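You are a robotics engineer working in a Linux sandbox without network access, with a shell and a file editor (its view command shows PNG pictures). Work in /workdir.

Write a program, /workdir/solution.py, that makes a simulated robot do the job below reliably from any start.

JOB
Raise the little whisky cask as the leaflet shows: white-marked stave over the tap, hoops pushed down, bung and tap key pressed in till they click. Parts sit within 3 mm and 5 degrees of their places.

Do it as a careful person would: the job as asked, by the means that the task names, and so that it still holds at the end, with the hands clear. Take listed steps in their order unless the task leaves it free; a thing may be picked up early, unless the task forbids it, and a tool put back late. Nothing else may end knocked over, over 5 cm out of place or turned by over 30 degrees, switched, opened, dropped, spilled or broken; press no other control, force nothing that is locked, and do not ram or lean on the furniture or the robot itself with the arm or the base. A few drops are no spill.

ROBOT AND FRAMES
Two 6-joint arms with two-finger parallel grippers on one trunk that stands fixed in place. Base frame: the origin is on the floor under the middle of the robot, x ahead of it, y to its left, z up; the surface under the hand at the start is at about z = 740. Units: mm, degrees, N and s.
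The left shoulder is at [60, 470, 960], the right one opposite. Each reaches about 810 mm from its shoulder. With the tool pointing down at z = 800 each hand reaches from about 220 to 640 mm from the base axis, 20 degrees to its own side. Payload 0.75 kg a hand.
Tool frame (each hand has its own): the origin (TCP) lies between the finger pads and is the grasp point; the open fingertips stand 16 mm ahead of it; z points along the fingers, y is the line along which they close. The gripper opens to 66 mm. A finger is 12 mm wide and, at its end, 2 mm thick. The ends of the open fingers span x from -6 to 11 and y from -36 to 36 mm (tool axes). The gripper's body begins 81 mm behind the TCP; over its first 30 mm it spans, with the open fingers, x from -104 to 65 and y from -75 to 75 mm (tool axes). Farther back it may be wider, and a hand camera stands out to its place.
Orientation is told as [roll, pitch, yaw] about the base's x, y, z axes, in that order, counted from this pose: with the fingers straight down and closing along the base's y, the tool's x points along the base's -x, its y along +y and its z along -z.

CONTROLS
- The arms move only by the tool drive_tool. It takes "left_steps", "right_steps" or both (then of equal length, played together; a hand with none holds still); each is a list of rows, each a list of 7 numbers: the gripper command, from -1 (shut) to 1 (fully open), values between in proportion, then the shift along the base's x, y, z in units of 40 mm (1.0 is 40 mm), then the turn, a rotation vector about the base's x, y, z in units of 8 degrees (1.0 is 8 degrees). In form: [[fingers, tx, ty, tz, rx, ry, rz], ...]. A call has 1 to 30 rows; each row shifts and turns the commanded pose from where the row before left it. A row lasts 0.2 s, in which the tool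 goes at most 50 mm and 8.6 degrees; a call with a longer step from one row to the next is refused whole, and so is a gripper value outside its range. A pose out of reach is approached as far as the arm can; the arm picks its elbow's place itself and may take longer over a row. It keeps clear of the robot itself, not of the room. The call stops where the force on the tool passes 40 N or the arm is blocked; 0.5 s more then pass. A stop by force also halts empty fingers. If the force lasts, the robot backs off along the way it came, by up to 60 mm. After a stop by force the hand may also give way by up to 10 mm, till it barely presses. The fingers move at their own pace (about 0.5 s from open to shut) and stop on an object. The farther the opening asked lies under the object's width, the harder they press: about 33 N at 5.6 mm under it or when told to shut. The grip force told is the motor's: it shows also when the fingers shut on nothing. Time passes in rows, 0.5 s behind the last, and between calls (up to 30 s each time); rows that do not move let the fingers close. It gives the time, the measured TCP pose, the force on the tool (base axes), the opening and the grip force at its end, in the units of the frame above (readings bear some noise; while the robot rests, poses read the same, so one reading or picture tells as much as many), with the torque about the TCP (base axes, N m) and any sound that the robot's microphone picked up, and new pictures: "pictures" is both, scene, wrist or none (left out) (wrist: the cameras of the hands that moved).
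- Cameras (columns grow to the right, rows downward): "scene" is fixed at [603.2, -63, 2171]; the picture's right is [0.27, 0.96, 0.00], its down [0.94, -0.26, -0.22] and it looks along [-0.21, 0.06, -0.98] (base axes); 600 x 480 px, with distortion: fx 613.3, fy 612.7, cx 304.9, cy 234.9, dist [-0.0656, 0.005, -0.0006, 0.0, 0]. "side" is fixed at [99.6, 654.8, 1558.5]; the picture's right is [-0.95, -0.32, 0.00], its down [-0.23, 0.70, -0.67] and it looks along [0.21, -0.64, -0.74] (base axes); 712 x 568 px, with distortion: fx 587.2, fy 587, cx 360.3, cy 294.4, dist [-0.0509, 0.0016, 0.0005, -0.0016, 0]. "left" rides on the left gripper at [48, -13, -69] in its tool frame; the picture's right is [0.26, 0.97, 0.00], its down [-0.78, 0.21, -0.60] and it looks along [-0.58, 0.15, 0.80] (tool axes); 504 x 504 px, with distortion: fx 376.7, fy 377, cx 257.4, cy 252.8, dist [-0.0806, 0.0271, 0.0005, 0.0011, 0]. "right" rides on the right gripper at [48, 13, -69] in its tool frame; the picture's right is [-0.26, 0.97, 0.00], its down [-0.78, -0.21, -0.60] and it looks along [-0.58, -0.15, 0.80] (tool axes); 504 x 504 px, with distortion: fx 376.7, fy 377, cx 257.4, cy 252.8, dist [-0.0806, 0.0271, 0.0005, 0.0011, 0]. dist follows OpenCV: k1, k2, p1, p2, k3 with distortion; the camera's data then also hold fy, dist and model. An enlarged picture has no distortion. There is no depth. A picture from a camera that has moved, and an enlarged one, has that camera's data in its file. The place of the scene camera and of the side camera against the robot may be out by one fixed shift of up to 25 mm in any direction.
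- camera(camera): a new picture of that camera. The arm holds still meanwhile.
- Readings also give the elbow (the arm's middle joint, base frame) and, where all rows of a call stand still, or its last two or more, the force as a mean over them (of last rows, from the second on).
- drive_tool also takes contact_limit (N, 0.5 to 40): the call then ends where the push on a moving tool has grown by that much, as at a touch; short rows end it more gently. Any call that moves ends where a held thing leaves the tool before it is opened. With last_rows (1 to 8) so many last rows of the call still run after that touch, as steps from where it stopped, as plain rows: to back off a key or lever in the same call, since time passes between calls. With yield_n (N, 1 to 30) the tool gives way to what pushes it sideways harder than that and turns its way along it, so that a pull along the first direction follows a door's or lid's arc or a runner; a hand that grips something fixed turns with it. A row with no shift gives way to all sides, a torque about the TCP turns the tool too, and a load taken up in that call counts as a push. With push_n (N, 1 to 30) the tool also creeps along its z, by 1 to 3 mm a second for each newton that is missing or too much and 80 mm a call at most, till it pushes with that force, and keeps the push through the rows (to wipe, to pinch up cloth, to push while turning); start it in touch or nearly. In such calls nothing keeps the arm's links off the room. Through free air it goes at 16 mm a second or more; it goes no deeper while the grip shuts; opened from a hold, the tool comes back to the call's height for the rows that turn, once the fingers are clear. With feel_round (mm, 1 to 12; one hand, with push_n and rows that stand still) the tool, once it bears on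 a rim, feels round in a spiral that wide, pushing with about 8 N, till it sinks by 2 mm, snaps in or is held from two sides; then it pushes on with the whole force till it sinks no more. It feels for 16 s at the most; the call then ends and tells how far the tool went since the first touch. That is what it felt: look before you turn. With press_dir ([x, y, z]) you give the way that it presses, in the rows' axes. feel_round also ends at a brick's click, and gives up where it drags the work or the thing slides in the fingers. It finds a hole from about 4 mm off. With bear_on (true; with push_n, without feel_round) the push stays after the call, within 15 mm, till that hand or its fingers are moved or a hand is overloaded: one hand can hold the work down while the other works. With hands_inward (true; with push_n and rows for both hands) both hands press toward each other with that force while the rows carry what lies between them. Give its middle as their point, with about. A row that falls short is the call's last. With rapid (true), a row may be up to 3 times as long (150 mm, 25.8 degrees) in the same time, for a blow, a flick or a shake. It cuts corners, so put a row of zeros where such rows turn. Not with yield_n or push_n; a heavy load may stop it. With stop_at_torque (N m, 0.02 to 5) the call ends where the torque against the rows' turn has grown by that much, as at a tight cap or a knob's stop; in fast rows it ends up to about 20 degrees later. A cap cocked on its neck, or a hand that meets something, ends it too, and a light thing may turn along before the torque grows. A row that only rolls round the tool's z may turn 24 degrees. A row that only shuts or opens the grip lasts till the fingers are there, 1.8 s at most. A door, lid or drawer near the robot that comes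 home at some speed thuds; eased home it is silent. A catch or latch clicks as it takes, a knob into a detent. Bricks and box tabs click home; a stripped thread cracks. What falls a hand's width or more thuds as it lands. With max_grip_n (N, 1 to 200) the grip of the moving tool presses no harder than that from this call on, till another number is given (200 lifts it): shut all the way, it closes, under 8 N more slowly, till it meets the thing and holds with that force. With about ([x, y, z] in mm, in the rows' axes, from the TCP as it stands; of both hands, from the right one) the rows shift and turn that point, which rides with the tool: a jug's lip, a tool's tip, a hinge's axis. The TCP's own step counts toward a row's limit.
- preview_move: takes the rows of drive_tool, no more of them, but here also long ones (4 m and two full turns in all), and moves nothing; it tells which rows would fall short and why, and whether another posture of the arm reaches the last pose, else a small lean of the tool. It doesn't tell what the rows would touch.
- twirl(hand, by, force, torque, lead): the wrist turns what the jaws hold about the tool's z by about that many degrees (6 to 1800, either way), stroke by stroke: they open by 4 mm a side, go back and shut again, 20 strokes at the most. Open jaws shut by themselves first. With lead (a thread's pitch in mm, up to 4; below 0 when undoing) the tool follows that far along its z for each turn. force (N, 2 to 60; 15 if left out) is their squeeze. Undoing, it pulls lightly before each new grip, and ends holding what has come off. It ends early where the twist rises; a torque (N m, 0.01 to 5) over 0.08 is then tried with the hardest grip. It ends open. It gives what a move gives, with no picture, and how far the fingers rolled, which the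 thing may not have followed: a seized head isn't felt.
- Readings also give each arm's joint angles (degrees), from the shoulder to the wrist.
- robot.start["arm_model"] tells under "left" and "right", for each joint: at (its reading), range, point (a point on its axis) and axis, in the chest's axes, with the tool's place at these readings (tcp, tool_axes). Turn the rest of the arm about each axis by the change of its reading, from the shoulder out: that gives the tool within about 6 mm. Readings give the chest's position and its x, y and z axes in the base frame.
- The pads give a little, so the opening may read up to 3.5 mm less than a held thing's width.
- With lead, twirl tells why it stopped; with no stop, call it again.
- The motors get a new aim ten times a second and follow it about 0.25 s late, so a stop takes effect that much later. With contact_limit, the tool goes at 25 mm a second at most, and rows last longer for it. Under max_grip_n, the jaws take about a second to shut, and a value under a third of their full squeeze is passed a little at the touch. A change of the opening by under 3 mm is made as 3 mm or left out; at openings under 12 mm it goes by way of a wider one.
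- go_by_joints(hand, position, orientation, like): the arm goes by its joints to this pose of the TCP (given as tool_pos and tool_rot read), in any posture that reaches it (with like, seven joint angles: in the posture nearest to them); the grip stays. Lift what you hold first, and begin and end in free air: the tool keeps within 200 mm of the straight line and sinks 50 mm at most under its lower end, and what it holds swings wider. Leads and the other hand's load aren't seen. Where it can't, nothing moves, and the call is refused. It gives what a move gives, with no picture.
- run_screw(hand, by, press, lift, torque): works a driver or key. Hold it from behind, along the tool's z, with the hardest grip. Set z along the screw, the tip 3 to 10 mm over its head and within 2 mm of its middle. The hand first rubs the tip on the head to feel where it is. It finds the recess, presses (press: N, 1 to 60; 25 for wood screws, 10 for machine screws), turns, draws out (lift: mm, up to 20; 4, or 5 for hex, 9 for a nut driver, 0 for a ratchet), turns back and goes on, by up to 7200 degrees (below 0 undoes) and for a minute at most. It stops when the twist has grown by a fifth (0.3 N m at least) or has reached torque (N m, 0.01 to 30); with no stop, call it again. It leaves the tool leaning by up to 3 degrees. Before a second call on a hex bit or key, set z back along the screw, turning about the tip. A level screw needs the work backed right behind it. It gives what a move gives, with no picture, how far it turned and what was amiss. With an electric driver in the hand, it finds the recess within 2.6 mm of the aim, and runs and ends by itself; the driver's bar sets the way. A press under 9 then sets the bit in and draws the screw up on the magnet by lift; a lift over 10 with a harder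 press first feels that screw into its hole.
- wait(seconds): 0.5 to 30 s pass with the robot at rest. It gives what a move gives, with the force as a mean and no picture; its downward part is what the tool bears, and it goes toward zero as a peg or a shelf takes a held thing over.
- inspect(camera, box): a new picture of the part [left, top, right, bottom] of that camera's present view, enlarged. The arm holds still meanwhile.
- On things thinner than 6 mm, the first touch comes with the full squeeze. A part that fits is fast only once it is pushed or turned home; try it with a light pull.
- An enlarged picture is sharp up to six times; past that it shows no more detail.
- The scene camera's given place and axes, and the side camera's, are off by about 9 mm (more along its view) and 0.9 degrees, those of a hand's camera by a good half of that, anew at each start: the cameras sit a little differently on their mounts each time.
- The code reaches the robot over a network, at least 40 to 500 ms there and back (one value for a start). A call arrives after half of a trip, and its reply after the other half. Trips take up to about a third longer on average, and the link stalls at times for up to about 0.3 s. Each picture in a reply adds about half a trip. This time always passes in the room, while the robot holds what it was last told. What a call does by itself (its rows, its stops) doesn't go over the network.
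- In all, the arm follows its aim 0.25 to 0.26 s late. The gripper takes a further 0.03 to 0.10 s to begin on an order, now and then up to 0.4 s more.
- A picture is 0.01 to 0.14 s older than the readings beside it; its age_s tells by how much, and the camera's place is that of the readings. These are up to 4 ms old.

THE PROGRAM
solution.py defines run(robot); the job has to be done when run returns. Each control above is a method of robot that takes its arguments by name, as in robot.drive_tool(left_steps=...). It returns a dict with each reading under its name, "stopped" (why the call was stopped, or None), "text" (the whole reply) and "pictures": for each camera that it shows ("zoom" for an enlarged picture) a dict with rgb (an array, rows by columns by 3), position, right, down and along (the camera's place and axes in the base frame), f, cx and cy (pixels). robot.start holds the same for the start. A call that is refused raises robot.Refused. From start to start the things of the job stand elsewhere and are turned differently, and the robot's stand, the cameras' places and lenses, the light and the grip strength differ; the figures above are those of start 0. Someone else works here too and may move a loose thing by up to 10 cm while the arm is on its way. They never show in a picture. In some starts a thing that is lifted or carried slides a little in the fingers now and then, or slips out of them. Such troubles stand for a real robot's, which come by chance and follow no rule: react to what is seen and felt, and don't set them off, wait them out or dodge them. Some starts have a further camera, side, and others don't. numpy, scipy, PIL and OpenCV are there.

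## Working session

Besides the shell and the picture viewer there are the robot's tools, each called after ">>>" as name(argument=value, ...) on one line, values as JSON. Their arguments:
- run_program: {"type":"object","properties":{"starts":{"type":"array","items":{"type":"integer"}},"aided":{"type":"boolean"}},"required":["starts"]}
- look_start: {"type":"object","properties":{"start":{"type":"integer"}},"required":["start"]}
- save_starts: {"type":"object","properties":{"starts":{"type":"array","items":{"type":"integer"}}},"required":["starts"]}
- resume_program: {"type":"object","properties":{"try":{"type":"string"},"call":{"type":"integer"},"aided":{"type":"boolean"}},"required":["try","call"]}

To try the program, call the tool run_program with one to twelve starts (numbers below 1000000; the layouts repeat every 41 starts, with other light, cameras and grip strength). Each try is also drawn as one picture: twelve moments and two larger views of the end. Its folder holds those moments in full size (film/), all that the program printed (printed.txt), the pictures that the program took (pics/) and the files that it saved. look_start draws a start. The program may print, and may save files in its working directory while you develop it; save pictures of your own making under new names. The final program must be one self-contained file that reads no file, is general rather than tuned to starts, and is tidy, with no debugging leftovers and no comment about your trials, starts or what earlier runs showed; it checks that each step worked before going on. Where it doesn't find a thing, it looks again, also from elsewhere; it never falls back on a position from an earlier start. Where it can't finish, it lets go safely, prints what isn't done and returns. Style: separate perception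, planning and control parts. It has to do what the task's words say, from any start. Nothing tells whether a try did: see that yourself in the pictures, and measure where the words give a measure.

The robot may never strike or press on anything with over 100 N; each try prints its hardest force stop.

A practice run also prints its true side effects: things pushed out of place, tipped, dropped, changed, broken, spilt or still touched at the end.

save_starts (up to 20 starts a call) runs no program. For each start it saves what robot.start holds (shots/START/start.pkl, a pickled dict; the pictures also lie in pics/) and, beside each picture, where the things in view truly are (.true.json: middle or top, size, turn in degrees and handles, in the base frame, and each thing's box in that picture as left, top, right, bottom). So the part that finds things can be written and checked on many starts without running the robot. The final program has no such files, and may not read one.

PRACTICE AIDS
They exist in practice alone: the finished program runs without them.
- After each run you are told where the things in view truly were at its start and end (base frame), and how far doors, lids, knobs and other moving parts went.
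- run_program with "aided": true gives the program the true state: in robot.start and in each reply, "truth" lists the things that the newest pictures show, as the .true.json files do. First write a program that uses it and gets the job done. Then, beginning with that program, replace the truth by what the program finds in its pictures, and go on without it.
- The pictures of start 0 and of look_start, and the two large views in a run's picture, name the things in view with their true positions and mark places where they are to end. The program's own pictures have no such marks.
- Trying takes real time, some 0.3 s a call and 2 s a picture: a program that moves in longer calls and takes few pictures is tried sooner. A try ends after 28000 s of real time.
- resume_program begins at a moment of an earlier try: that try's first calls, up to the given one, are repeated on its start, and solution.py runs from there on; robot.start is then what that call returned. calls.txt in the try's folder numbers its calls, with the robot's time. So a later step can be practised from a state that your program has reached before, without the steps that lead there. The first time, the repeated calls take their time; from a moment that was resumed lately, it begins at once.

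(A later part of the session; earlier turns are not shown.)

```bash
cd /workdir; cat build.sh; cat tmp/ed.py; cat src/10_*.py src/20_*.py src/25_*.py
```

```text
#!/bin/bash
# ./build.sh [dev]
cd /workdir; cat src/[0-9]*.py > solution.py
if [ "$1" = dev ]; then cat src/dev_trace.py >> solution.py; fi
python3 -m py_compile solution.py && wc -l solution.py
def sub(f,a,b):
    f='/workdir/'+f; s=open(f).read(); assert s.count(a)==1,(f,a,s.count(a)); open(f,'w').write(s.replace(a,b))
def between(f,a,b,new):
    f='/workdir/'+f; s=open(f).read(); assert s.count(a)==1,(f,a,s.count(a)); i=s.index(a); j=s.index(b,i+1) if b else len(s); open(f,'w').write(s[:i]+new+s[j:])
"""Raise a small whisky cask: twelve staves, three hoops, lid, bung and tap key.

Parts of this file: geometry, the arms' kinematics, shapes of the things, perception,
planning, control, and the steps of the job.  Units are mm, degrees and N.
"""
import collections
import contextlib
import functools
import itertools

import cv2
import numpy as np
from scipy.sparse.csgraph import dijkstra
from scipy.spatial import ConvexHull
from scipy.spatial.distance import cdist
from scipy.spatial.transform import Rotation

cv2.setNumThreads(1)

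# ======================================================================================
# Geometry
# ======================================================================================

EX, EY, EZ = np.eye(3)
RAD = np.pi / 180


def unit(v):
    v = np.asarray(v, float)
    return v / np.maximum(np.linalg.norm(v, axis=-1, keepdims=True), 1e-12)


def length(v):
    return float(np.linalg.norm(v))


def wrap(angle, period=360.0):
    return (angle + period / 2) % period - period / 2


def heading(azimuth):
    return np.array([np.cos(azimuth * RAD), np.sin(azimuth * RAD), 0.0])


def azimuth_of(v):
    return float(np.degrees(np.arctan2(v[1], v[0])))


def angle_between(a, b):
    return float(np.degrees(np.arccos(np.clip(unit(a) @ unit(b), -1, 1))))


def grid(*ranges):
    return np.stack(np.meshgrid(*ranges, indexing="ij"), -1).reshape(-1, len(ranges)).astype(float)


def span(half, step):
    return np.arange(-(half // step), half // step + 1) * step


def turn(vector):
    """The rotation matrix of a rotation vector."""
    return Rotation.from_rotvec(np.array(vector, float), degrees=True).as_matrix()


def turn_vector(matrix):
    return Rotation.from_matrix(np.array(matrix)).as_rotvec(degrees=True)


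def about(axis, angle):
    """The rotation about x, y or z (0, 1, 2); for many angles, many rotations."""
    angle = np.asarray(angle, float) * RAD
    i, j = (axis + 1) % 3, (axis + 2) % 3
    R = np.zeros(angle.shape + (3, 3))
    R[..., axis, axis] = 1
    R[..., i, i] = R[..., j, j] = np.cos(angle)
    R[..., j, i] = np.sin(angle)
    R[..., i, j] = -R[..., j, i]
    return R


about_x, about_y, about_z = (functools.partial(about, axis) for axis in range(3))


def rotated(R, v):
    return (R @ np.asarray(v, float)[..., None])[..., 0]


class Pose:
    """A rigid placement, or an array of them; a @ b is b, given in a's frame, seen from outside."""
    __slots__ = ("R", "t")

    def __init__(self, R=None, t=(0, 0, 0)):
        self.R = np.eye(3) if R is None else np.asarray(R, float)
        self.t = np.asarray(t, float)

    @staticmethod
    def stack(poses):
        return Pose([pose.R for pose in poses], [pose.t for pose in poses])

    def __getitem__(self, index):
        return Pose(self.R[index], self.t[index])

    def __matmul__(self, other):
        return Pose(self.R @ other.R, rotated(self.R, other.t) + self.t)

    def __call__(self, points):
        points = np.asarray(points, float)
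        return points @ self.R.swapaxes(-1, -2) + (self.t[..., None, :] if points.ndim > 1 else self.t)

    def inverse(self):
        back = self.R.swapaxes(-1, -2)
        return Pose(back, -rotated(back, self.t))

    def local(self, points):
        return (np.asarray(points, float) - self.t) @ self.R

    def shifted(self, shift):
        t = self.t + shift
        return Pose(np.broadcast_to(self.R, t.shape[:-1] + (3, 3)), t)

    def turned(self, vector, centre):
        R = turn(vector)
        return Pose(R @ self.R, rotated(R, self.t - centre) + centre)

    def moved(self, step):
        """Shifted by step[:3] and turned about its own origin by step[3:]."""
        return Pose(turn(step[..., 3:]) @ self.R, self.t + step[..., :3])

    def step_to(self, other):
        return np.concatenate([other.t - self.t, turn_vector(other.R @ self.R.swapaxes(-1, -2))], -1)


def standing(x, y, z, yaw=0.0):
    return Pose(about_z(yaw), (x, y, z))


def axes_from(z, y):
    """Axes with the given z, and y as near to the given one as can be."""
    z = unit(z)
    x = unit(np.cross(y, z))
    return np.column_stack([x, np.cross(z, x), z])


# ======================================================================================
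# Kinematics
# ======================================================================================

HANDS = ("left", "right")
FINGERS_DOWN = np.diag([-1.0, 1.0, -1.0])
UPPER_ARM = np.array([59.55, 0.0, 300.0])
FOREARM = 300.0
WRIST_TO_TCP = 199.7
JOINT_LOW = np.array([-130, -80, 23, -150, 8, -172.0])
JOINT_HIGH = np.array([130, 68, 165, 150, 122, 172.0])


def pose_from_reading(position, angles):
    return Pose(Rotation.from_euler("xyz", angles, degrees=True).as_matrix() @ FINGERS_DOWN, position)


def angles_of(pose):
    return Rotation.from_matrix(pose.R @ FINGERS_DOWN).as_euler("xyz", degrees=True)


class Chain:
    """One arm's links.  Joints count alike on both arms: the left one's readings are mirrored."""

    def __init__(self, hand, start):
        self.shoulder = np.array(start["arm_model"][hand]["point"][1]) + np.round(start["chest position"])
        self.signs = np.array([-1, 1, 1, -1, 1, -1.0]) if hand == "left" else np.ones(6)

    def joints_of(self, reading):
        return np.delete(np.array(reading, float), 2) * self.signs

    def links(self, q):
        """The tool's pose, and a point and the axis of each joint."""
        waist = about_z(q[..., 0])
        fore = waist @ about_y(q[..., 1] + q[..., 2])
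        rolled = fore @ about_z(q[..., 3])
        tool = rolled @ about_y(q[..., 4]) @ about_z(q[..., 5])
        elbow = self.shoulder + waist @ about_y(q[..., 1]) @ UPPER_ARM
        wrist = elbow + fore[..., 2] * FOREARM
        shoulder = self.shoulder + 0 * elbow
        points = np.stack([shoulder, shoulder, elbow, wrist, wrist, wrist], -2)
        axes = np.stack([waist[..., 2], waist[..., 1], waist[..., 1], fore[..., 2], rolled[..., 1], tool[..., 2]], -2)
        return Pose(tool, wrist + tool[..., 2] * WRIST_TO_TCP), points, axes

    def tool(self, q):
        return self.links(q)[0]

    def jacobian(self, q, point=None):
        """The step (mm, degrees) of the tool, or of a point riding on it, for one degree of each joint."""
        tool, points, axes = self.links(q)
        levers = (tool.t if point is None else point)[..., None, :] - points
        return np.concatenate([np.cross(axes, levers) * RAD, axes], -1).swapaxes(-1, -2)

    def solve(self, pose):
        """The joints for a pose (elbow up, wrist bent forward); not numbers where it is too far."""
        wrist = pose.t - pose.R[..., 2] * WRIST_TO_TCP - self.shoulder
        upper, bend = length(UPPER_ARM), np.arctan2(UPPER_ARM[0], UPPER_ARM[2])
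        cosine = ((wrist ** 2).sum(-1) - upper ** 2 - FOREARM ** 2) / (2 * upper * FOREARM)
        elbow = np.arccos(np.where(np.abs(cosine) <= 1, cosine, np.nan))
        lean = np.arctan2(np.hypot(wrist[..., 0], wrist[..., 1]), wrist[..., 2])
        lean = lean - np.arctan2(FOREARM * np.sin(elbow), upper + FOREARM * cosine) - bend
        waist = np.arctan2(wrist[..., 1], wrist[..., 0])
        M = (about_z(waist / RAD) @ about_y((lean + elbow + bend) / RAD)).swapaxes(-1, -2) @ pose.R
        return np.stack([waist, lean, elbow + bend, np.arctan2(M[..., 1, 2], M[..., 0, 2]),
                         np.arccos(np.clip(M[..., 2, 2], -1, 1)), np.arctan2(M[..., 2, 1], -M[..., 2, 0])], -1) / RAD
# ======================================================================================
# Shapes of the things, each in its own frame
# ======================================================================================

TABLE = 740.0


def line(a, b, count):
    """Points along a straight edge, each with its direction."""
    a, b = np.asarray(a, float), np.asarray(b, float)
    along = (np.arange(count) + 0.5) / count
    return np.c_[a + (b - a) * along[:, None], np.tile(unit(b - a), (count, 1))]


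def outline(corners, spacing):
    pairs = zip(corners, np.roll(corners, -1, axis=0))
    return np.vstack([line(a, b, max(1, round(length(b - a) / spacing))) for a, b in pairs])


def circle(radius, z, count, x=0.0, y=0.0):
    a = (np.arange(count) + 0.5) / count * 2 * np.pi
    return np.c_[x + radius * np.cos(a), y + radius * np.sin(a), z + 0 * a, -np.sin(a), np.cos(a), 0 * a]


def flanks(radius, low, high, eye, count, x=0.0):
    """The two sides of an upright cylinder as the eye sees them."""
    toward = eye - (x, 0, 0)
    half = np.degrees(np.arccos(min(radius / max(length(toward[:2]), 1e-6), 1)))
    feet = [radius * heading(azimuth_of(toward) + s * half) + (x, 0, 0) for s in (-1, 1)]
    return np.vstack([line(foot + low * EZ, foot + high * EZ, count) for foot in feet])


def box_corners(x0, x1, y0, y1, z):
    return np.array([[x0, y0, z], [x1, y0, z], [x1, y1, z], [x0, y1, z]], float)


class Solid:
    """A convex body, kept as its corners and its faces' planes."""

    def __init__(self, corners, planes=None):
        self.corners = np.asarray(corners, float)
        if planes is None:
            planes = np.unique(np.round(ConvexHull(self.corners).equations, 4), axis=0)
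        self.planes = planes
        self.low, self.high = self.corners.min(0), self.corners.max(0)
        self.centre = (self.low + self.high) / 2
        self.radius = np.linalg.norm(self.corners - self.centre, axis=1).max()

    def placed(self, pose):
        normals = self.planes[:, :3] @ pose.R.T
        return Solid(pose(self.corners), np.c_[normals, self.planes[:, 3] - normals @ pose.t])

    def gap(self, points):
        """How far points lie outside (never too much), below 0 inside."""
        return (points @ self.planes[:, :3].T + self.planes[:, 3]).max(-1)

    def hides(self, points, eye, grown=-0.25):
        result = np.zeros(len(points), bool)
        passing = np.linalg.norm(np.cross(unit(points - eye), self.centre - eye), axis=1) < self.radius + 3
        if passing.any():
            start = points[passing] @ self.planes[:, :3].T + self.planes[:, 3] - grown
            rate = (self.planes[:, :3] @ eye + self.planes[:, 3] - grown) - start
            with np.errstate(all="ignore"):
                cross = -start / rate
            enter = np.where(rate < 0, cross, 0).max(1)
            leave = np.where(rate >= 0, cross, 1).min(1)
            result[passing] = np.maximum(enter, 0) < np.minimum(leave, 1)
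        return result


def block(x0, x1, y0, y1, z0, z1):
    return Solid(list(itertools.product((x0, x1), (y0, y1), (z0, z1))))


def drum(radius, low, high, x=0.0, sides=20):
    return Solid(np.vstack([circle(radius, z, sides, x)[:, :3] for z in (low, high)]))


def ring_solids(section, pieces):
    piece = Solid([r * heading(a) + z * EZ for a in np.linspace(0, 360 / pieces, 3) for r, z in section])
    return [piece.placed(Pose(about_z(360 / pieces * k))) for k in range(pieces)]


class Shape:
    """Edges to look for, solids that hide edges and stand in the way, and points on the skin.

    A loose thing also has its rests: the poses in which it lies on the table, each with a
    sketch of the edges that show from anywhere above.  It looks the same after a turn by period.
    Its marks are the points that have to be in the right place when it is put somewhere.
    """
    fixed_edges = np.zeros((0, 6))
    solids, rests, period, marks = (), (), 360, np.zeros((1, 3))

    def edges(self, eye):
        return self.fixed_edges


class BaseShape(Shape):
    """The stand with its groove, the twelve-sided liner and the tap.  The tap points along +x."""
    FLOOR, RIM, TOP, NECK = 62.2, 71.9, 168.4, 188.1
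    FOOT_APOTHEM, TOP_APOTHEM = 57.0, 47.8
    TAP_X, TAP_TOP, TAP_BOTTOM, TAP_RADIUS, PIPE = 89.2, 92.1, 70.1, 10.3, 78.4

    def __init__(self):
        corners = np.array([heading(15 + 30 * k) for k in range(12)]) / np.cos(15 * RAD)
        top = corners * self.TOP_APOTHEM + self.TOP * EZ
        foot = corners * self.FOOT_APOTHEM + self.FLOOR * EZ
        self.fixed_edges = np.vstack(
            [outline(top, 4), outline(foot, 10)] + [line(a, b, 7) for a, b in zip(top, foot)]
            + [circle(11.8, self.NECK, 20), circle(9.0, self.NECK, 16), circle(11.8, self.TOP, 12),
               circle(77.1, self.RIM, 90), circle(68.7, self.RIM, 72), circle(77.1, 46.6, 40),
               circle(self.TAP_RADIUS, self.TAP_TOP, 24, self.TAP_X), circle(6.3, self.TAP_TOP, 14, self.TAP_X)])
        self.solids = [Solid(np.vstack([top, foot])), drum(11.8, self.TOP, self.NECK), drum(77.1, 0, self.FLOOR, sides=32),
                       drum(self.TAP_RADIUS, self.TAP_BOTTOM, self.TAP_TOP, self.TAP_X), drum(5, 50, self.TAP_BOTTOM, self.TAP_X, 8)]
        self.solids += ring_solids(list(itertools.product((69.3, 77.1), (self.FLOOR, self.RIM))), 12)

    def edges(self, eye):
        across = unit(np.cross(EX, eye - self.PIPE * EZ)) * 4.5
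        pipe = [line((57, 0, self.PIPE) + s * across, (77, 0, self.PIPE) + s * across, 5) for s in (-1, 1)]
        return np.vstack([self.fixed_edges, flanks(11.8, self.TOP, self.NECK, eye, 4), *pipe,
                          flanks(self.TAP_RADIUS, self.TAP_BOTTOM, self.TAP_TOP, eye, 4, self.TAP_X)])


class StaveShape(Shape):
    """The origin is in the middle of the foot; z runs to the narrow top, the rounded side faces -y."""
    LENGTH, THICKNESS = 140.0, 9.0

    def __init__(self):
        def section(outer, inner, z):
            return np.array([[-inner, 4.5, z], [inner, 4.5, z], [outer, -2.4, z], [outer / 2, -4.0, z],
                             [0, -4.5, z], [-outer / 2, -4.0, z], [-outer, -2.4, z]])
        top, foot = section(13.75, 11.6, self.LENGTH), section(16.6, 14.9, 0.0)
        sides = [line(top[k], foot[k], 12) for k in (0, 1, 2, 6)]
        self.fixed_edges = np.vstack([outline(top, 3.5), outline(foot, 5), *sides])
        self.solids = [Solid(np.vstack([top, foot]))]
        self.skin = np.vstack([top, foot, *[side[:, :3] for side in sides]])
        self.marks = np.outer((0, self.LENGTH), EZ)
        sketch = outline(np.array([top[2], foot[2], foot[6], top[6]]), 7)
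        self.rests = [(Pose(about_x(roll), (0, 0, 4.5)), sketch) for roll in (-90, 90)]


class RackShape(Shape):
    """The board with two rows of six slots.  The origin is under the first slot."""
    TOP, SLOT_FLOOR = 21.7, 5.0
    SLOTS = [(64.0 * row, 37.0 * place) for place in range(6) for row in range(2)]

    def __init__(self):
        top = box_corners(-27.9, 92.0, -17.4, 202.7, self.TOP)
        foot = top * (1, 1, 0)
< truncated lines 368-373 >
... self.SLOT_FLOOR)


class HolderShape(Shape):
    """The block with a hole for the bung and one for the key."""
    TOP, BUNG_X, KEY_X = 17.2, -28.0, 28.0

    def __init__(self):
        top = box_corners(-51.8, 51.8, -20.9, 20.9, self.TOP)
        self.fixed_edges = np.vstack([outline(top, 6), circle(9.9, self.TOP, 10, self.BUNG_X), circle(5.8, self.TOP, 6, self.KEY_X)])
        self.solids = [Solid(np.vstack([top, top * (1, 1, 0)]))]


class HoopShape(Shape):
    """A slightly tapered band; the origin is in the middle of its wide, lower edge."""
    HEIGHT, WALL, period = 14.0, 1.7, 15

    def __init__(self, radius):
        self.radius, self.top_radius = radius, radius - 1.2
        section = [(r + side * self.WALL / 2, z) for r, z in ((self.top_radius, self.HEIGHT), (radius, 0)) for side in (-1, 1)]
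        self.fixed_edges = np.vstack([circle(r, z, 60) for r, z in section])
        self.solids = ring_solids([(r + 0.4 * (r < radius - z / 12), z) for r, z in section], 24)
        self.skin, self.marks = self.fixed_edges[::3, :3], circle(radius, 0, 4)[:, :3]
        self.rests = [(Pose(), np.vstack([circle(self.top_radius, self.HEIGHT, 36), circle(radius, 0, 24)]))]


class LidShape(Shape):
    """A disc on a spigot, with a brass collar round the bung's hole."""
    RADIUS, UNDERSIDE, FACE, COLLAR, TOP, period = 55.8, 8.4, 18.2, 15.8, 34.0, 15

    def __init__(self):
        above = np.vstack([circle(self.RADIUS, self.FACE, 60), circle(self.COLLAR, self.TOP, 24), circle(9.3, self.TOP, 16)])
        self.fixed_edges = np.vstack([above, circle(self.RADIUS, self.UNDERSIDE, 30), circle(self.COLLAR, self.FACE, 24)])
        self.solids = [drum(43, 0, self.UNDERSIDE), drum(self.RADIUS, self.UNDERSIDE, self.FACE, sides=36), drum(self.COLLAR, self.FACE, self.TOP)]
        self.skin = np.vstack([solid.corners[::2] for solid in self.solids[:2]])
        self.rests = [(Pose(), above[::2])]

    def edges(self, eye):
        return np.vstack([self.fixed_edges, flanks(self.COLLAR, self.FACE, self.TOP, eye, 4)])


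class BungShape(Shape):
    """A cork shank under a dark, bevelled head; the origin is at the shank's tip."""
    SHANK, BEVEL, TOP, RADIUS, period = 15.2, 28.0, 31.0, 14.0, 15

    def __init__(self):
        head = np.vstack([circle(self.RADIUS, self.SHANK, 28), circle(self.RADIUS, self.BEVEL, 28), circle(11, self.TOP, 24)])
        self.fixed_edges = np.vstack([head, circle(9, 2.5, 14)])
        self.solids = [Solid(head[::2, :3]), drum(9, 2.5, self.SHANK)]
        self.skin = np.vstack([head[::4, :3], circle(8, 0, 8)[:, :3]])
        profile = np.array([(side * r, 0, z) for side in (-1, 1) for r, z in ((9, 1), (9, 15), (14, 15), (14, 30))[::side]], float)
        self.rests = [(Pose(), head[28::2]), (Pose(about_x(90), (0, 0, self.RADIUS)), outline(profile, 4))]

    def edges(self, eye):
        return np.vstack([self.fixed_edges, flanks(self.RADIUS, self.SHANK, self.BEVEL, eye, 5), flanks(9, 2.5, self.SHANK, eye, 5)])


class KeyShape(Shape):
    """Shank, flange and paddle, along z from the shank's tip; the paddle's width lies along x."""
    SHANK, FLANGE, TOP, WIDTH, THICKNESS, ROUNDING, period = 18.0, 23.0, 39.5, 37.2, 6.6, 2.0, 180

    def __init__(self):
        self.middle = (self.FLANGE + self.TOP) / 2 * EZ
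        self.half = np.array([self.WIDTH, self.THICKNESS, self.TOP - self.FLANGE]) / 2
        self.fixed_edges = np.vstack([circle(4.0, 0, 14), circle(7.3, self.SHANK, 20), circle(7.3, self.FLANGE, 14)])
        paddle = self.middle + (self.half - 0.5) * np.array(list(itertools.product((-1, 1), repeat=3)))
        self.solids = [drum(4.9, 1, self.SHANK, sides=12), drum(7.3, self.SHANK, self.FLANGE, sides=14), Solid(paddle)]
        self.skin = np.vstack([paddle, circle(5, 0, 6)[:, :3], circle(7.3, 20, 6)[:, :3]])
        steps = ((5, 0), (5, self.FLANGE - 3), (9, self.FLANGE), (self.half[0], self.FLANGE), (self.half[0], self.TOP))
        sketch = outline(np.array([(side * r, 0, z) for side in (-1, 1) for r, z in steps[::side]]), 4)
        self.rests = [(Pose(about_x(103), (0, 0, 12.5)), sketch)]

    def edges(self, eye):
        """Of the paddle's rounded edges, only those on its outline show."""
        edges = [self.fixed_edges, flanks(4.9, 1.5, self.SHANK, eye, 7), flanks(7.3, self.SHANK, self.FLANGE, eye, 2)]
        for axis, signs in itertools.product(range(3), itertools.product((-1, 1), repeat=2)):
            along, corner = np.eye(3)[axis] * (self.half - self.ROUNDING), np.insert(signs, axis, 0)
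            middle = self.middle + corner * (self.half - self.ROUNDING)
            out = unit(np.cross(along, eye - middle))
            out *= np.sign(out @ corner)
            if (out * corner >= 0).all():
                edges.append(line(middle - along, middle + along, round(length(along) / 1.3)) + np.r_[self.ROUNDING * out, 0, 0, 0])
        return np.vstack(edges)


FINGERTIP = np.array([3.2, 0.0, 16.3])
PAD = np.array([2.8, 0.0, 11.0])


def finger_point(x, outward, z, side, width):
    return np.array([x, side * (width / 2 + outward), z])


def finger_edges(width):
    """The outline of the fingers that their own camera sees, in the tool's frame."""
    edges = []
    for side in (-1, 1):
        near, far = finger_point(8.0, 0, 16.4, side, width), finger_point(-1.7, -0.1, 16.1, side, width)
        edges += [line(near, far, 10)[1:-1], line(far, finger_point(-18.9, 4.7, -31, side, width), 24)[1:],
                  line(near + (0, side * 2, 0), finger_point(17.6, 22.3, -31, side, width), 24)[1:24 if width > 45 else 12]]
    return np.vstack(edges)


def finger_solids(width):
    """Each finger's blade and its root."""
    blade = [(8, 0, 16.4), (-1.7, 0, 16.4), (8, 2, 16.4), (-1.7, 2, 16.4),
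             (17.6, 4.7, -31), (-18.9, 4.7, -31), (17.6, 22.3, -31), (-18.9, 22.3, -31)]
    root = blade[4:] + [(x, d, -81) for x in (-36, 28) for d in (6, 42)]
    return [Solid([finger_point(*p, side, width) for p in part]) for side in (-1, 1) for part in (blade, root)]


@functools.cache
def hand_solids(width):
    return finger_solids(width) + [block(-32, 32, -78, 78, -120, -78), block(-106, 0, -25, 25, -140, -88),
                                   block(30, 72, -28, 28, -95, -55), drum(38, -215, -115, sides=10)]


@functools.cache
def hand_balls(width):
    """Balls (x, y, z, radius) in the tool's frame that stand for fingers, rail, cameras and motor."""
    balls = [(x, y, -98, 22) for x in (-12, 12) for y in range(-56, 57, 28)]
    balls += [(-82, 0, -112, 34), (-45, 0, -125, 24), (53, -9, -75, 20), (53, 9, -75, 20), (0, 0, -135, 36), (0, 0, -170, 36)]
    for side in (-1, 1):
        for back in (0, 0.07, 0.15, 0.23, 0.32, 0.42, 0.53, 0.66, 0.82, 1):
            xs, outwards = (8 + 9.6 * back, 3.2 - 3.8 * back, -1.7 - 17.2 * back), (4.7 * back, 2 + 20.3 * back)
            balls += [(*finger_point(x, d, 16.4 - 47.4 * back, side, width), 0) for x in xs for d in outwards]
        balls += [(*finger_point(x, d, z, side, width), 16) for x, d, z in ((-8, 18, -46), (10, 18, -46), (-14, 24, -68), (12, 24, -68))]
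    return np.array(balls, float)


BASE, RACK, HOLDER = BaseShape(), RackShape(), HolderShape()
STAVE, LID, BUNG, KEY = StaveShape(), LidShape(), BungShape(), KeyShape()
HOOPS = [HoopShape(radius) for radius in (64.0, 60.45, 57.05)]



# ======================================================================================
# What is known of the bench and the arms
# ======================================================================================
# The bench's frame has its origin on the table under the cask's axis; the tap points along -x.

BASE_POSE = standing(0, 0, 0, 180)
RACK_POSE = standing(11.0, 135.9, 0)
HOLDER_POSE = standing(-15.6, -305.6, 0)
FIXTURES = [(BASE, BASE_POSE), (RACK, RACK_POSE), (HOLDER, HOLDER_POSE)]
FIXTURE_SOLIDS = [solid.placed(pose) for shape, pose in FIXTURES for solid in shape.solids]
LOOSE_LAYER = block(-900, 900, -900, 900, -200, 42)
KEEP_OUT = [block(-160, 700, 395, 1200, 0, 150), block(120, 700, -500, -315, 365, 560), block(420, 900, -900, 1200, 0, 900)]
PLATE = block(-500, 117, -700, 700, -400, -125)
LEAFLET_WIDTH = 425.0
LIMB = drum(45, -30, 330, sides=8)
LEAN = 5.0
CASK_TOP = 201.5


def stave_seat(place, lift=0.0, out=0.0, lean=LEAN):
    """A stave's pose at one of the twelve places, counted from the tap; lift goes along the liner."""
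    inner_edge = Pose(about_x(-lean), (0, -BASE.FOOT_APOTHEM - out + lift * np.tan(LEAN * RAD), BASE.FLOOR + lift))
    return standing(0, 0, 0, 270 + 30 * place) @ inner_edge @ Pose(t=(0, -STAVE.THICKNESS / 2, 0))


def leaflet_solid(width):
    return Solid([(x, y, z) for y in (-width / 2, width / 2) for x, z in ((-6, 0), (150, 330), (300, 330), (300, 0))])


def alike(shape, pose):
    """The poses that look the same as this one."""
    return [pose @ Pose(about_z(angle)) for angle in range(0, 360, shape.period)]


def table_grid(spacing):
    return grid(np.arange(-200, 265, spacing), np.arange(-372, 405, spacing), [0])


def cask_radius(z):
    return 66.03 - (z - BASE.FLOOR) * np.tan(LEAN * RAD)


def groove_place(pose):
    """The place at which a stave with this pose stands, or None if it is not at the groove."""
    if length(pose.t[:2]) < 80 and pose.t[2] > 50 and pose.R[2, 2] > 0.9:
        return round((azimuth_of(pose.t) - 180) / 30) % 12
    return None


class Thing:
    """A loose part and the pose in which it is to end.  Its pose is None while nobody knows where it is."""

    def __init__(self, name, shape, home=None, pose=None):
        self.name, self.shape, self.home, self.pose = name, shape, home, pose
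        self.sure, self.clicked = pose is not None, False

    @property
    def centre(self):
        return self.pose(self.shape.skin.mean(0))

    @property
    def on_table(self):
        return self.centre[2] < 45

    def has_arrived(self):
        """Whether it is at its home, but for being pushed the last of the way."""
        offset = self.home.local(self.pose.t)
        if self.shape is STAVE:
            return groove_place(self.pose) is not None and abs(offset[0]) < 3.5 and length(offset[1:]) < 5
        if self.shape in HOOPS:
            return length(offset[:2]) < 12 and not self.on_table and self.pose(self.shape.marks)[:, 2].max() < CASK_TOP - 2
        return length(offset[:2]) < 4 and abs(offset[2]) < (3 if self.shape is LID else 14) and self.pose.R[2, 2] > 0.98

    def is_home(self):
        """Whether it sits at its place, with something to spare."""
        offset = self.home.inverse() @ self.pose
        twist = abs(wrap(azimuth_of(offset.R[:, 0]), 180)) if self.shape is KEY else 0
        return self.has_arrived() and offset.t[2] < 1.5 and max(twist, angle_between(offset.R[:, 2], EZ)) < 3.5

    def solids(self):
        return [] if self.pose is None else [solid.placed(self.pose) for solid in self.shape.solids]


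class Arm:
    """One arm: its readings, what it holds, and the calibration that turns readings into true poses."""

    def __init__(self, hand, start):
        self.hand, self.chain = hand, Chain(hand, start)
        self.offsets, self.mount, self.stand = np.zeros(6), Pose(), standing(-400, 0, -TABLE)
        self.held, self.grip = None, None
        self.read(start)

    def read(self, reply):
        told = self.chain.joints_of(reply[self.hand + "_joint angles"])
        pose = pose_from_reading(reply[self.hand + "_tool_pos"], reply[self.hand + "_tool_rot"])
        J, weights = self.chain.jacobian(told), np.array([0.1, 0.1, 0.1, 1, 1, 1])
        self.q = told + np.linalg.solve(J.T * weights @ J + np.eye(6), J.T * weights @ self.chain.tool(told).step_to(pose))
        self.width = reply[self.hand + "_gripper_width"]
        if self.held:
            self.held.pose = self.tool @ self.grip.inverse()

    @property
    def tool(self):
        return self.tool_at(self.q)

    def tool_at(self, q):
        return self.stand @ self.chain.tool(q + self.offsets)

    def jacobian(self, point=(0, 0, 0)):
        """The step over the bench of a point of the tool's frame, for one degree of each joint."""
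        return np.kron(np.eye(2), self.stand.R) @ self.chain.jacobian(self.q + self.offsets, self.stand.local(self.tool(point)))

    def joints_for(self, tool, spare=0.0):
        """The readings that go with a tool pose; not numbers unless all joints have that much to spare."""
        q = self.chain.solve(self.stand.inverse() @ tool) - self.offsets
        usable = ((q > JOINT_LOW + spare) & (q < JOINT_HIGH - spare)).all(-1, keepdims=True)
        return np.where(usable, q, np.nan)

    def balls(self, q, width, load=()):
        """Centres and radii of balls that stand for the arm, the hand and points that it carries."""
        tool, joints, _ = self.chain.links(q + self.offsets)
        hand = np.vstack([hand_balls(round(width)), np.c_[np.reshape(load, (-1, 3)), np.zeros(len(load))]])
        share = np.linspace(0, 1, 7)[:, None]
        limbs = [joints[..., [a], :] * (1 - share) + joints[..., [a + 1], :] * share for a in (1, 2)]
        centres = np.concatenate([tool(hand[:, :3])] + limbs, -2)
        return self.stand(centres), np.r_[hand[:, 3], np.full(14, 42.0)]

    def solids(self):
        """The hand and the limbs, as far as they hide things."""
        joints = self.stand(self.chain.links(self.q + self.offsets)[1])
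        limbs = [LIMB.placed(Pose(axes_from(joints[a + 1] - joints[a], (0.1, 1, 0.2)), joints[a])) for a in (1, 2)]
        return limbs + [solid.placed(self.tool) for solid in hand_solids(round(self.width))]


class World:
    """The arms and the parts.  A grip is the tool's pose in the frame of the thing it holds."""

    def __init__(self, start):
        self.arms = [Arm(hand, start) for hand in HANDS]
        self.staves = [Thing("stave", STAVE, pose=RACK_POSE @ RACK.slot(index)) for index in range(12)]
        self.hoops = [Thing(size + " hoop", shape, standing(0, 0, z))
                      for size, shape, z in zip(("large", "medium", "small"), HOOPS, (95.0, 135.7, 174.5))]
        self.lid = Thing("lid", LID, standing(0, 0, CASK_TOP - LID.UNDERSIDE))
        self.bung = Thing("bung", BUNG, self.lid.home.shifted((LID.TOP - BUNG.SHANK) * EZ))
        self.key = Thing("tap key", KEY, standing(-BASE.TAP_X, 0, BASE.TAP_TOP - KEY.SHANK, 90))
        self.loose = self.hoops + [self.lid, self.bung, self.key]
        self.things = self.staves + self.loose
        self.leaflet = leaflet_solid(720).placed(standing(215, 0, 0))

    def other(self, arm):
        return self.arms[1 - self.arms.index(arm)]

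    def shoulders(self):
        return np.array([arm.stand(arm.chain.shoulder) for arm in self.arms])

    def solids(self, without=()):
        left, right = self.shoulders()
        plate = PLATE.placed(Pose(axes_from(EZ, left - right), (left + right) / 2))
        parts = [solid for thing in self.things if thing not in without for solid in thing.solids()]
        return FIXTURE_SOLIDS + [plate, self.leaflet] + parts
```

```bash
cd /workdir; cat src/60_*.py src/65_*.py
```

```text
# ======================================================================================
# Control: moving the soft arms
# ======================================================================================

class Mishap(Exception):
    """A step did not go as planned."""


ROW_UNITS = np.array([40, 40, 40, 8, 8, 8.0])
ROW_TIME = 0.2
SAG_PER_NM = np.array([0.15, 0.135, 0.11, 0.6, 0.55, 0.6])
FRICTION = np.array([0.17, 0.23, 0.24, 0.14, 0.15, 0.16])
FRICTION_PER_SAG = 0.44
MM_PER_DEGREE = np.array([1, 1, 1, 4, 4, 4.0])


class Servo:
    """Drives one arm.  Its joints sag and stick, so the command has to lead them."""

    def __init__(self, robot, world, arm):
        self.robot, self.world, self.arm = robot, world, arm
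        self.aim, self.aim_known, self.fingers = arm.q, False, 1.0
        self.way, self.trim = np.zeros(6), np.zeros(6)
        self.reply, self.clicked = None, False

    def call(self, control, **arguments):
        try:
            self.reply = getattr(self.robot, control)(**arguments)
        except self.robot.Refused as refusal:
            raise Mishap(f"{control} was refused: {refusal}") from refusal
        for arm in self.world.arms if "left_tool_pos" in self.reply else ():
            arm.read(self.reply)
        self.clicked |= any(word in self.reply["text"].partition("heard:")[2].split("\n")[0] for word in ("click", "snap"))
        if self.reply.get("stopped"):
            self.aim, self.aim_known = self.arm.q, False
            raise Mishap(self.reply["stopped"])

    def sag(self, q):
        tool, points, axes = self.arm.chain.links(q)
        torque = 0
        for mass, centre, joints in ((0.8, points[..., 2, :], 2), (0.65, points[..., 3, :], 3), (0.8, tool((-5, 0, -116)), 6)):
            lever = (np.cross(centre[..., None, :] - points, -EZ) * axes).sum(-1) / 1000
            torque = torque + 9.81 * mass * lever * (np.arange(6) < joints)
        return SAG_PER_NM * torque

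    def friction(self, q):
        return FRICTION + FRICTION_PER_SAG * np.abs(self.sag(q))

    def command_for(self, q):
        return q - self.sag(q) + self.friction(q) * self.way + self.trim

    def take_over(self):
        """Name the commanded pose outright, so that later rows count from a known one."""
        self.way, self.trim = np.zeros(6), np.zeros(6)
        aim = self.command_for(self.arm.q)
        pose = self.arm.chain.tool(aim)
        with contextlib.suppress(Mishap):
            self.call("go_by_joints", hand=self.arm.hand, position=pose.t.tolist(), orientation=angles_of(pose).tolist(),
                      like=np.insert(aim * self.arm.chain.signs, 2, 0).tolist())
            self.aim, self.aim_known = aim, True

    def play(self, aims):
        """Send these commanded postures as rows, in as few calls as can be."""
        chain, fine = self.arm.chain, [self.aim]
        for aim in aims:
            step = chain.tool(fine[-1]).step_to(chain.tool(aim))
            parts = int(max(length(step[:3]) / 44, length(step[3:]) / 8.0)) + 1
            fine += list(np.linspace(fine[-1], aim, parts + 1)[1:])
        poses = chain.tool(np.array(fine))
        rows = np.c_[np.full(len(fine) - 1, self.fingers), np.round(poses[:-1].step_to(poses[1:]) / ROW_UNITS, 6)]
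        for first in range(0, len(rows), 30):
            self.call("drive_tool", **{self.arm.hand + "_steps": rows[first:first + 30].tolist()})
            self.aim = fine[min(first + 30, len(rows))]

    def rest(self, rows):
        self.play([self.aim] * rows)

    def go(self, postures, speed):
        """Through these postures at about this speed (mm/s), easing in and out of each."""
        if not self.aim_known:
            self.take_over()
        aims, here = [], self.arm.q
        for q in postures:
            if not np.isfinite(q).all():
                raise Mishap("a pose is out of reach")
            self.way = np.where(np.abs(q - here) > 0.12, np.sign(q - here), self.way)
            poses = self.arm.chain.tool(np.linspace(here, q, 9))
            steps = poses[:-1].step_to(poses[1:]) * 8
            needed = max(np.linalg.norm(steps[:, :3], axis=1).max() / (speed * ROW_TIME),
                         np.linalg.norm(steps[:, 3:], axis=1).max() / min(7.5, speed / 12))
            pace = np.r_[0.25, 0.65, np.ones(int(needed - 0.8)), 0.65, 0.25] if needed > 1.8 else np.array([0.3, 0.7])
            aims += list(self.command_for(here + np.outer(np.cumsum(pace) / pace.sum(), q - here)))
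            here = q
        self.play(aims + aims[-1:])

    def travel(self, postures, speed=170):
        self.trim = np.zeros(6)
        self.go(postures, speed)

    def line(self, tool, speed):
        """In a straight line to a true tool pose."""
        start = self.arm.tool
        step = start.step_to(tool)
        shares = np.linspace(0, 1, int(length(step[:3]) / 18 + length(step[3:]) / 12) + 2)[1:]
        self.trim *= 0.5
        self.go(self.arm.joints_for(start.moved(np.outer(shares, step))), speed)

    def settle(self, tool, tolerance, points=((0, 0, 0),), weights=(1, 1, 0.5), tries=4):
        """Correct what is left of a move, till these points of the tool's frame are near enough."""
        for _ in range(tries):
            if np.linalg.norm((tool(points) - self.arm.tool(points)) * weights, axis=1).max() < tolerance:
                break
            J = self.arm.jacobian() * MM_PER_DEGREE[:, None]
            miss = self.arm.tool.step_to(tool) * MM_PER_DEGREE
            error = 0.8 * np.linalg.solve(J.T @ J + np.eye(6), J.T @ miss * min(1, 6 / length(miss)))
            way = np.where(np.abs(error) > 0.08, np.sign(error), self.way)
            aim = self.aim + error + 0.85 * self.friction(self.arm.q) * (way - self.way)
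            self.way, self.trim = way, self.trim + error
            self.play([aim, aim])

    def press(self, force, point, depth):
        """Lean harder and harder on a point of the tool's frame, till a click or till it has sunk by depth."""
        arm, start, self.clicked = self.arm, self.arm.tool, False
        with contextlib.suppress(Mishap):
            for share in (0.35, 0.6, 0.8, 1, 1, 1, 1):
                height = arm.tool(point)[2]
                q = arm.joints_for(start.shifted((height - start(point)[2]) * EZ), -5)
                q = q if np.isfinite(q).all() else arm.q
                give = SAG_PER_NM * (arm.jacobian(point)[:3].T @ force) * share / RAD / 1000
                aim = q - self.sag(q) + give + self.friction(q) * np.clip(give / 0.2, -1, 1)
                self.play([*np.linspace(self.aim, aim, 4)[1:], aim])
                sunk = start(point)[2] - arm.tool(point)[2]
                if self.clicked or sunk > depth or (share == 1 and height - arm.tool(point)[2] < 0.7):
                    break
            self.way, self.trim = np.zeros(6), np.zeros(6)
            self.play(np.linspace(self.aim, self.command_for(arm.q), 4)[1:])

    def open_to(self, width):
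        if self.fingers != width / 33 - 1:
            self.fingers = width / 33 - 1
            self.rest(2)

    def shut(self):
        self.fingers = -1.0
        self.rest(3)



# ======================================================================================
# Control: what one hand can do
# ======================================================================================

PARKED = np.array([0, -40, 110, 0, 85, 0.0])


class Hand:
    """An arm with its servo and its camera.  Every look at the bench also refines its calibration."""

    def __init__(self, robot, world, arm):
        self.world, self.arm, self.partner, self.width_held = world, arm, None, 0.0
        self.servo, self.calibration = Servo(robot, world, arm), Calibration(arm)
        self.calibration.see_fingers(Shot(robot.start["pictures"][arm.hand]))

    def shoot(self):
        arm = self.arm
        self.servo.call("camera", camera=arm.hand)
        shot = Shot(self.servo.reply["pictures"][arm.hand])
        shot.pose, shot.blockers = arm.tool @ arm.mount, self.partner.arm.solids()
        cover_fingers(shot, arm.tool, arm.width)
        return shot

    def sight(self, shot):
        """Tie a shot to the bench by the things whose places are sure; False if too little shows."""
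        sure = [(thing.shape, thing.pose) for thing in self.world.things if thing.sure]
        others = [solid for thing in self.world.things if not thing.sure for solid in thing.solids()]
        doubt = float(np.clip(self.calibration.doubt(self.arm.q)[0], 1.0, 12))
        told = shot.pose
        fit = locate_camera(shot, FIXTURES + sure, others, [doubt] * 3 + [doubt / 3] * 3, 50 if doubt > 2.5 else 8)
        if fit.support < 0.5 or (fit.support - 0.25) * np.sqrt(fit.count) < 3:
            shot.pose = told
            return False
        self.calibration.see_bench(shot.pose, fit.information)
        return True

    def look(self):
        shot = self.shoot()
        self.sight(shot)
        return shot

    def room(self, shy=True):
        arm = self.arm
        load = arm.grip.local(arm.held.shape.skin) if arm.held else ()
        solids = self.world.solids([arm.held]) + [LOOSE_LAYER]
        return Room(arm, solids, arm.width, load, self.partner.arm if shy else None)

    def move(self, q, speed=170):
        """To a posture through free air; the other hand makes way if it has to."""
        if not np.isfinite(q).all():
            raise Mishap("a pose is out of reach")
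        path = find_path(self.room(shy=False), self.arm.q, q)
        if path is None:
            raise Mishap("there is no free way")
        corners = [self.arm.q] + path
        passed = np.vstack([between(a, b, 25) for a, b in zip(corners, path)])
        if (self.room().at(passed, 25) < self.room(shy=False).at(passed, 25)).any():
            if not self.partner.arm.held and min(travel(self.partner.arm.q, PARKED), travel(q, PARKED)) > 60:
                self.partner.move(PARKED)
            path = find_path(self.room(), self.arm.q, q)
            if path is None:
                raise Mishap("the other arm is in the way")
        self.servo.travel(path, speed)

    def reach(self, tool):
        self.move(self.arm.joints_for(tool))

    def find_the_bench(self):
        """Look about from high over the table's near edge till the cask's stand shows."""
        arm = self.arm
        arm.stand = self.partner.arm.stand
        for x, y in ((0, 0), (-20, -130), (0, 140), (120, 40), (-70, 30), (80, -220), (60, 250), (0, -60), (0, 70)):
            postures = view_postures(arm, (x, y, 130), (350, 390, 430), (45, 55, 65, 75))
            tools = arm.chain.tool(postures)
            faults = np.maximum(TABLE + 380 - tools.t[:, 2], 0) + np.maximum(tools.t[:, 0] - 340, 0)
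            costs = travel(postures, arm.q) + 50 * faults + 2000 * tools.R[:, 2, 2] + 3 * np.linalg.norm(arm.stand(tools.t) - (x, y, 130), axis=1)
            self.move(postures[costs.argmin()])
            shot = self.shoot()
            if len(self.calibration.mounts) < 3:
                self.calibration.see_fingers(Shot(self.servo.reply["pictures"][arm.hand]))
            shot.pose, shot.blockers = arm.tool @ arm.mount, []
            bench = find_bench(shot, self.world.staves)
            if bench is not None:
                arm.stand, shot.pose = bench.inverse() @ arm.stand, bench.inverse() @ shot.pose
                if self.sight(shot):
                    return
        raise Mishap("the cask's stand was not found")

    def calibrate(self):
        """Look at the bench from the postures that the calibration knows least about; the shots taken."""
        arm, dice, shots = self.arm, np.random.default_rng(1), []
        for _ in range(14):
            postures = view_postures(arm, (10, 40, 120), (270, 340), (45, 60, 75))
            postures = postures[(arm.tool_at(postures).R[:, 2, 2] < -0.6) & (np.abs(postures[:, 3]) < 70)]
            postures = dice.permutation(postures)[:500]
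            postures = postures[self.room(shy=False).at(postures) > 30]
            doubts = self.calibration.doubt(postures)
            if doubts.max() < 1.3:
                break
            ways = travel(postures, arm.q)
            self.move(postures[np.argmax(np.minimum(doubts, 6) * (ways > 200) / (1200 + ways))])
            shots.append(self.look())
        return shots

    def take(self, thing, grip):
        """Grip a thing where it rests, after a last look at it."""
        arm, servo = self.arm, self.servo
        servo.open_to(66)
        self.reach(standoff(thing.pose @ grip.pose))
        sighting = at_rest([self.look()], thing, self.world.solids([thing]))
        if sighting.good:
            thing.pose = sighting.pose
        elif thing.on_table and sighting.count > 12 and sighting.contrast < 0.6:
            raise Mishap(f"the {thing.name} is no longer where it was")
        tool = thing.pose @ grip.pose
        servo.open_to(grip.opening)
        if thing.on_table:
            servo.line(tool.shifted(18 * EZ), 60)
            servo.settle(tool.shifted(18 * EZ), 1.2, [PAD], (1, 1, 0.2))
        servo.line(tool, 40)
        if length(arm.tool(PAD) - tool(PAD)) > 7:
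            raise Mishap(f"the fingers do not get round the {thing.name}")
        servo.settle(tool, 1.0, [PAD, *grip.pose.local(thing.shape.marks[:1])], (1, 1, 0.9))
        servo.shut()
        thing.sure, self.width_held = False, grip.width
        arm.held, arm.grip = thing, seated(thing.pose.inverse() @ arm.tool, grip.pose)
        self.feel()

    def feel(self):
        """Make sure by the opening that the thing is between the fingers."""
        arm = self.arm
        if abs(arm.width - self.width_held + 1.5) > 3.5:
            name, arm.held = arm.held.name, None
            raise Mishap(f"the {name} is not in the fingers")

    def carry(self, pose, speed):
        self.servo.line(pose @ self.arm.grip, speed)
        self.feel()

    def lift(self, station):
        for pose in station.above[::-1]:
            self.carry(pose, 50)

    def lower(self, station, nudge=(0, 0, 0)):
        """Bring the held thing down a station's way; False if something holds it up."""
        arm, thing = self.arm, self.arm.held
        marks = arm.grip.local(thing.shape.marks)
        for pose in station.above:
            self.carry(pose.shifted(nudge), 30)
            self.servo.settle(pose.shifted(nudge) @ arm.grip, 0.9 if pose is station.above[-1] else 2, marks, (1, 1, 0.4))
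        for pose in station.down:
            self.carry(pose.shifted(nudge - 1.2 * EZ), 30)
            if thing.pose.t[2] - pose.t[2] > 3.5:
                return False
        return True

    def press_home(self, home, force):
        """Turn the held thing the right way round in its hole and press it down."""
        thing = self.arm.held
        upright = Pose(home.R, (*home.t[:2], thing.pose.t[2]))
        if thing.shape is KEY and angle_between(home.R[:, 0], thing.pose.R[:, 0]) > 1.5:
            self.carry(upright, 20)
        self.servo.press(-force * EZ, PAD, upright.t[2] - home.t[2] + 5)
        thing.clicked |= self.servo.clicked

    def let_go(self, opening):
        arm, servo = self.arm, self.servo
        arm.held = None
        servo.open_to(max(opening, arm.width))
        self.back_off(standoff(arm.tool))
        servo.open_to(66)

    def back_off(self, tool):
        """In a straight line to this pose, or as near to it as the arm gets."""
        arm = self.arm
        if np.isfinite(arm.joints_for(tool)).all():
            self.servo.line(tool, 60)
        else:
            J = arm.jacobian() * MM_PER_DEGREE[:, None]
            self.servo.go([arm.q + np.linalg.solve(J.T @ J + np.eye(6), J.T @ (arm.tool.step_to(tool) * MM_PER_DEGREE))], 60)

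    def stroke(self, tool, outward, shifts, force=None, depth=0):
        """Touch the cask's side with the shut fingers, go through these shifts of the pose, and perhaps press."""
        servo = self.servo
        servo.open_to(0)
        self.reach(tool.shifted(22 * outward + 12 * EZ))
        try:
            for shift in shifts:
                servo.line(tool.shifted(shift), 25)
            if force is not None:
                servo.press(force, FINGERTIP, depth)
        finally:
            self.back_off(tool.shifted(22 * outward + 12 * EZ))
```

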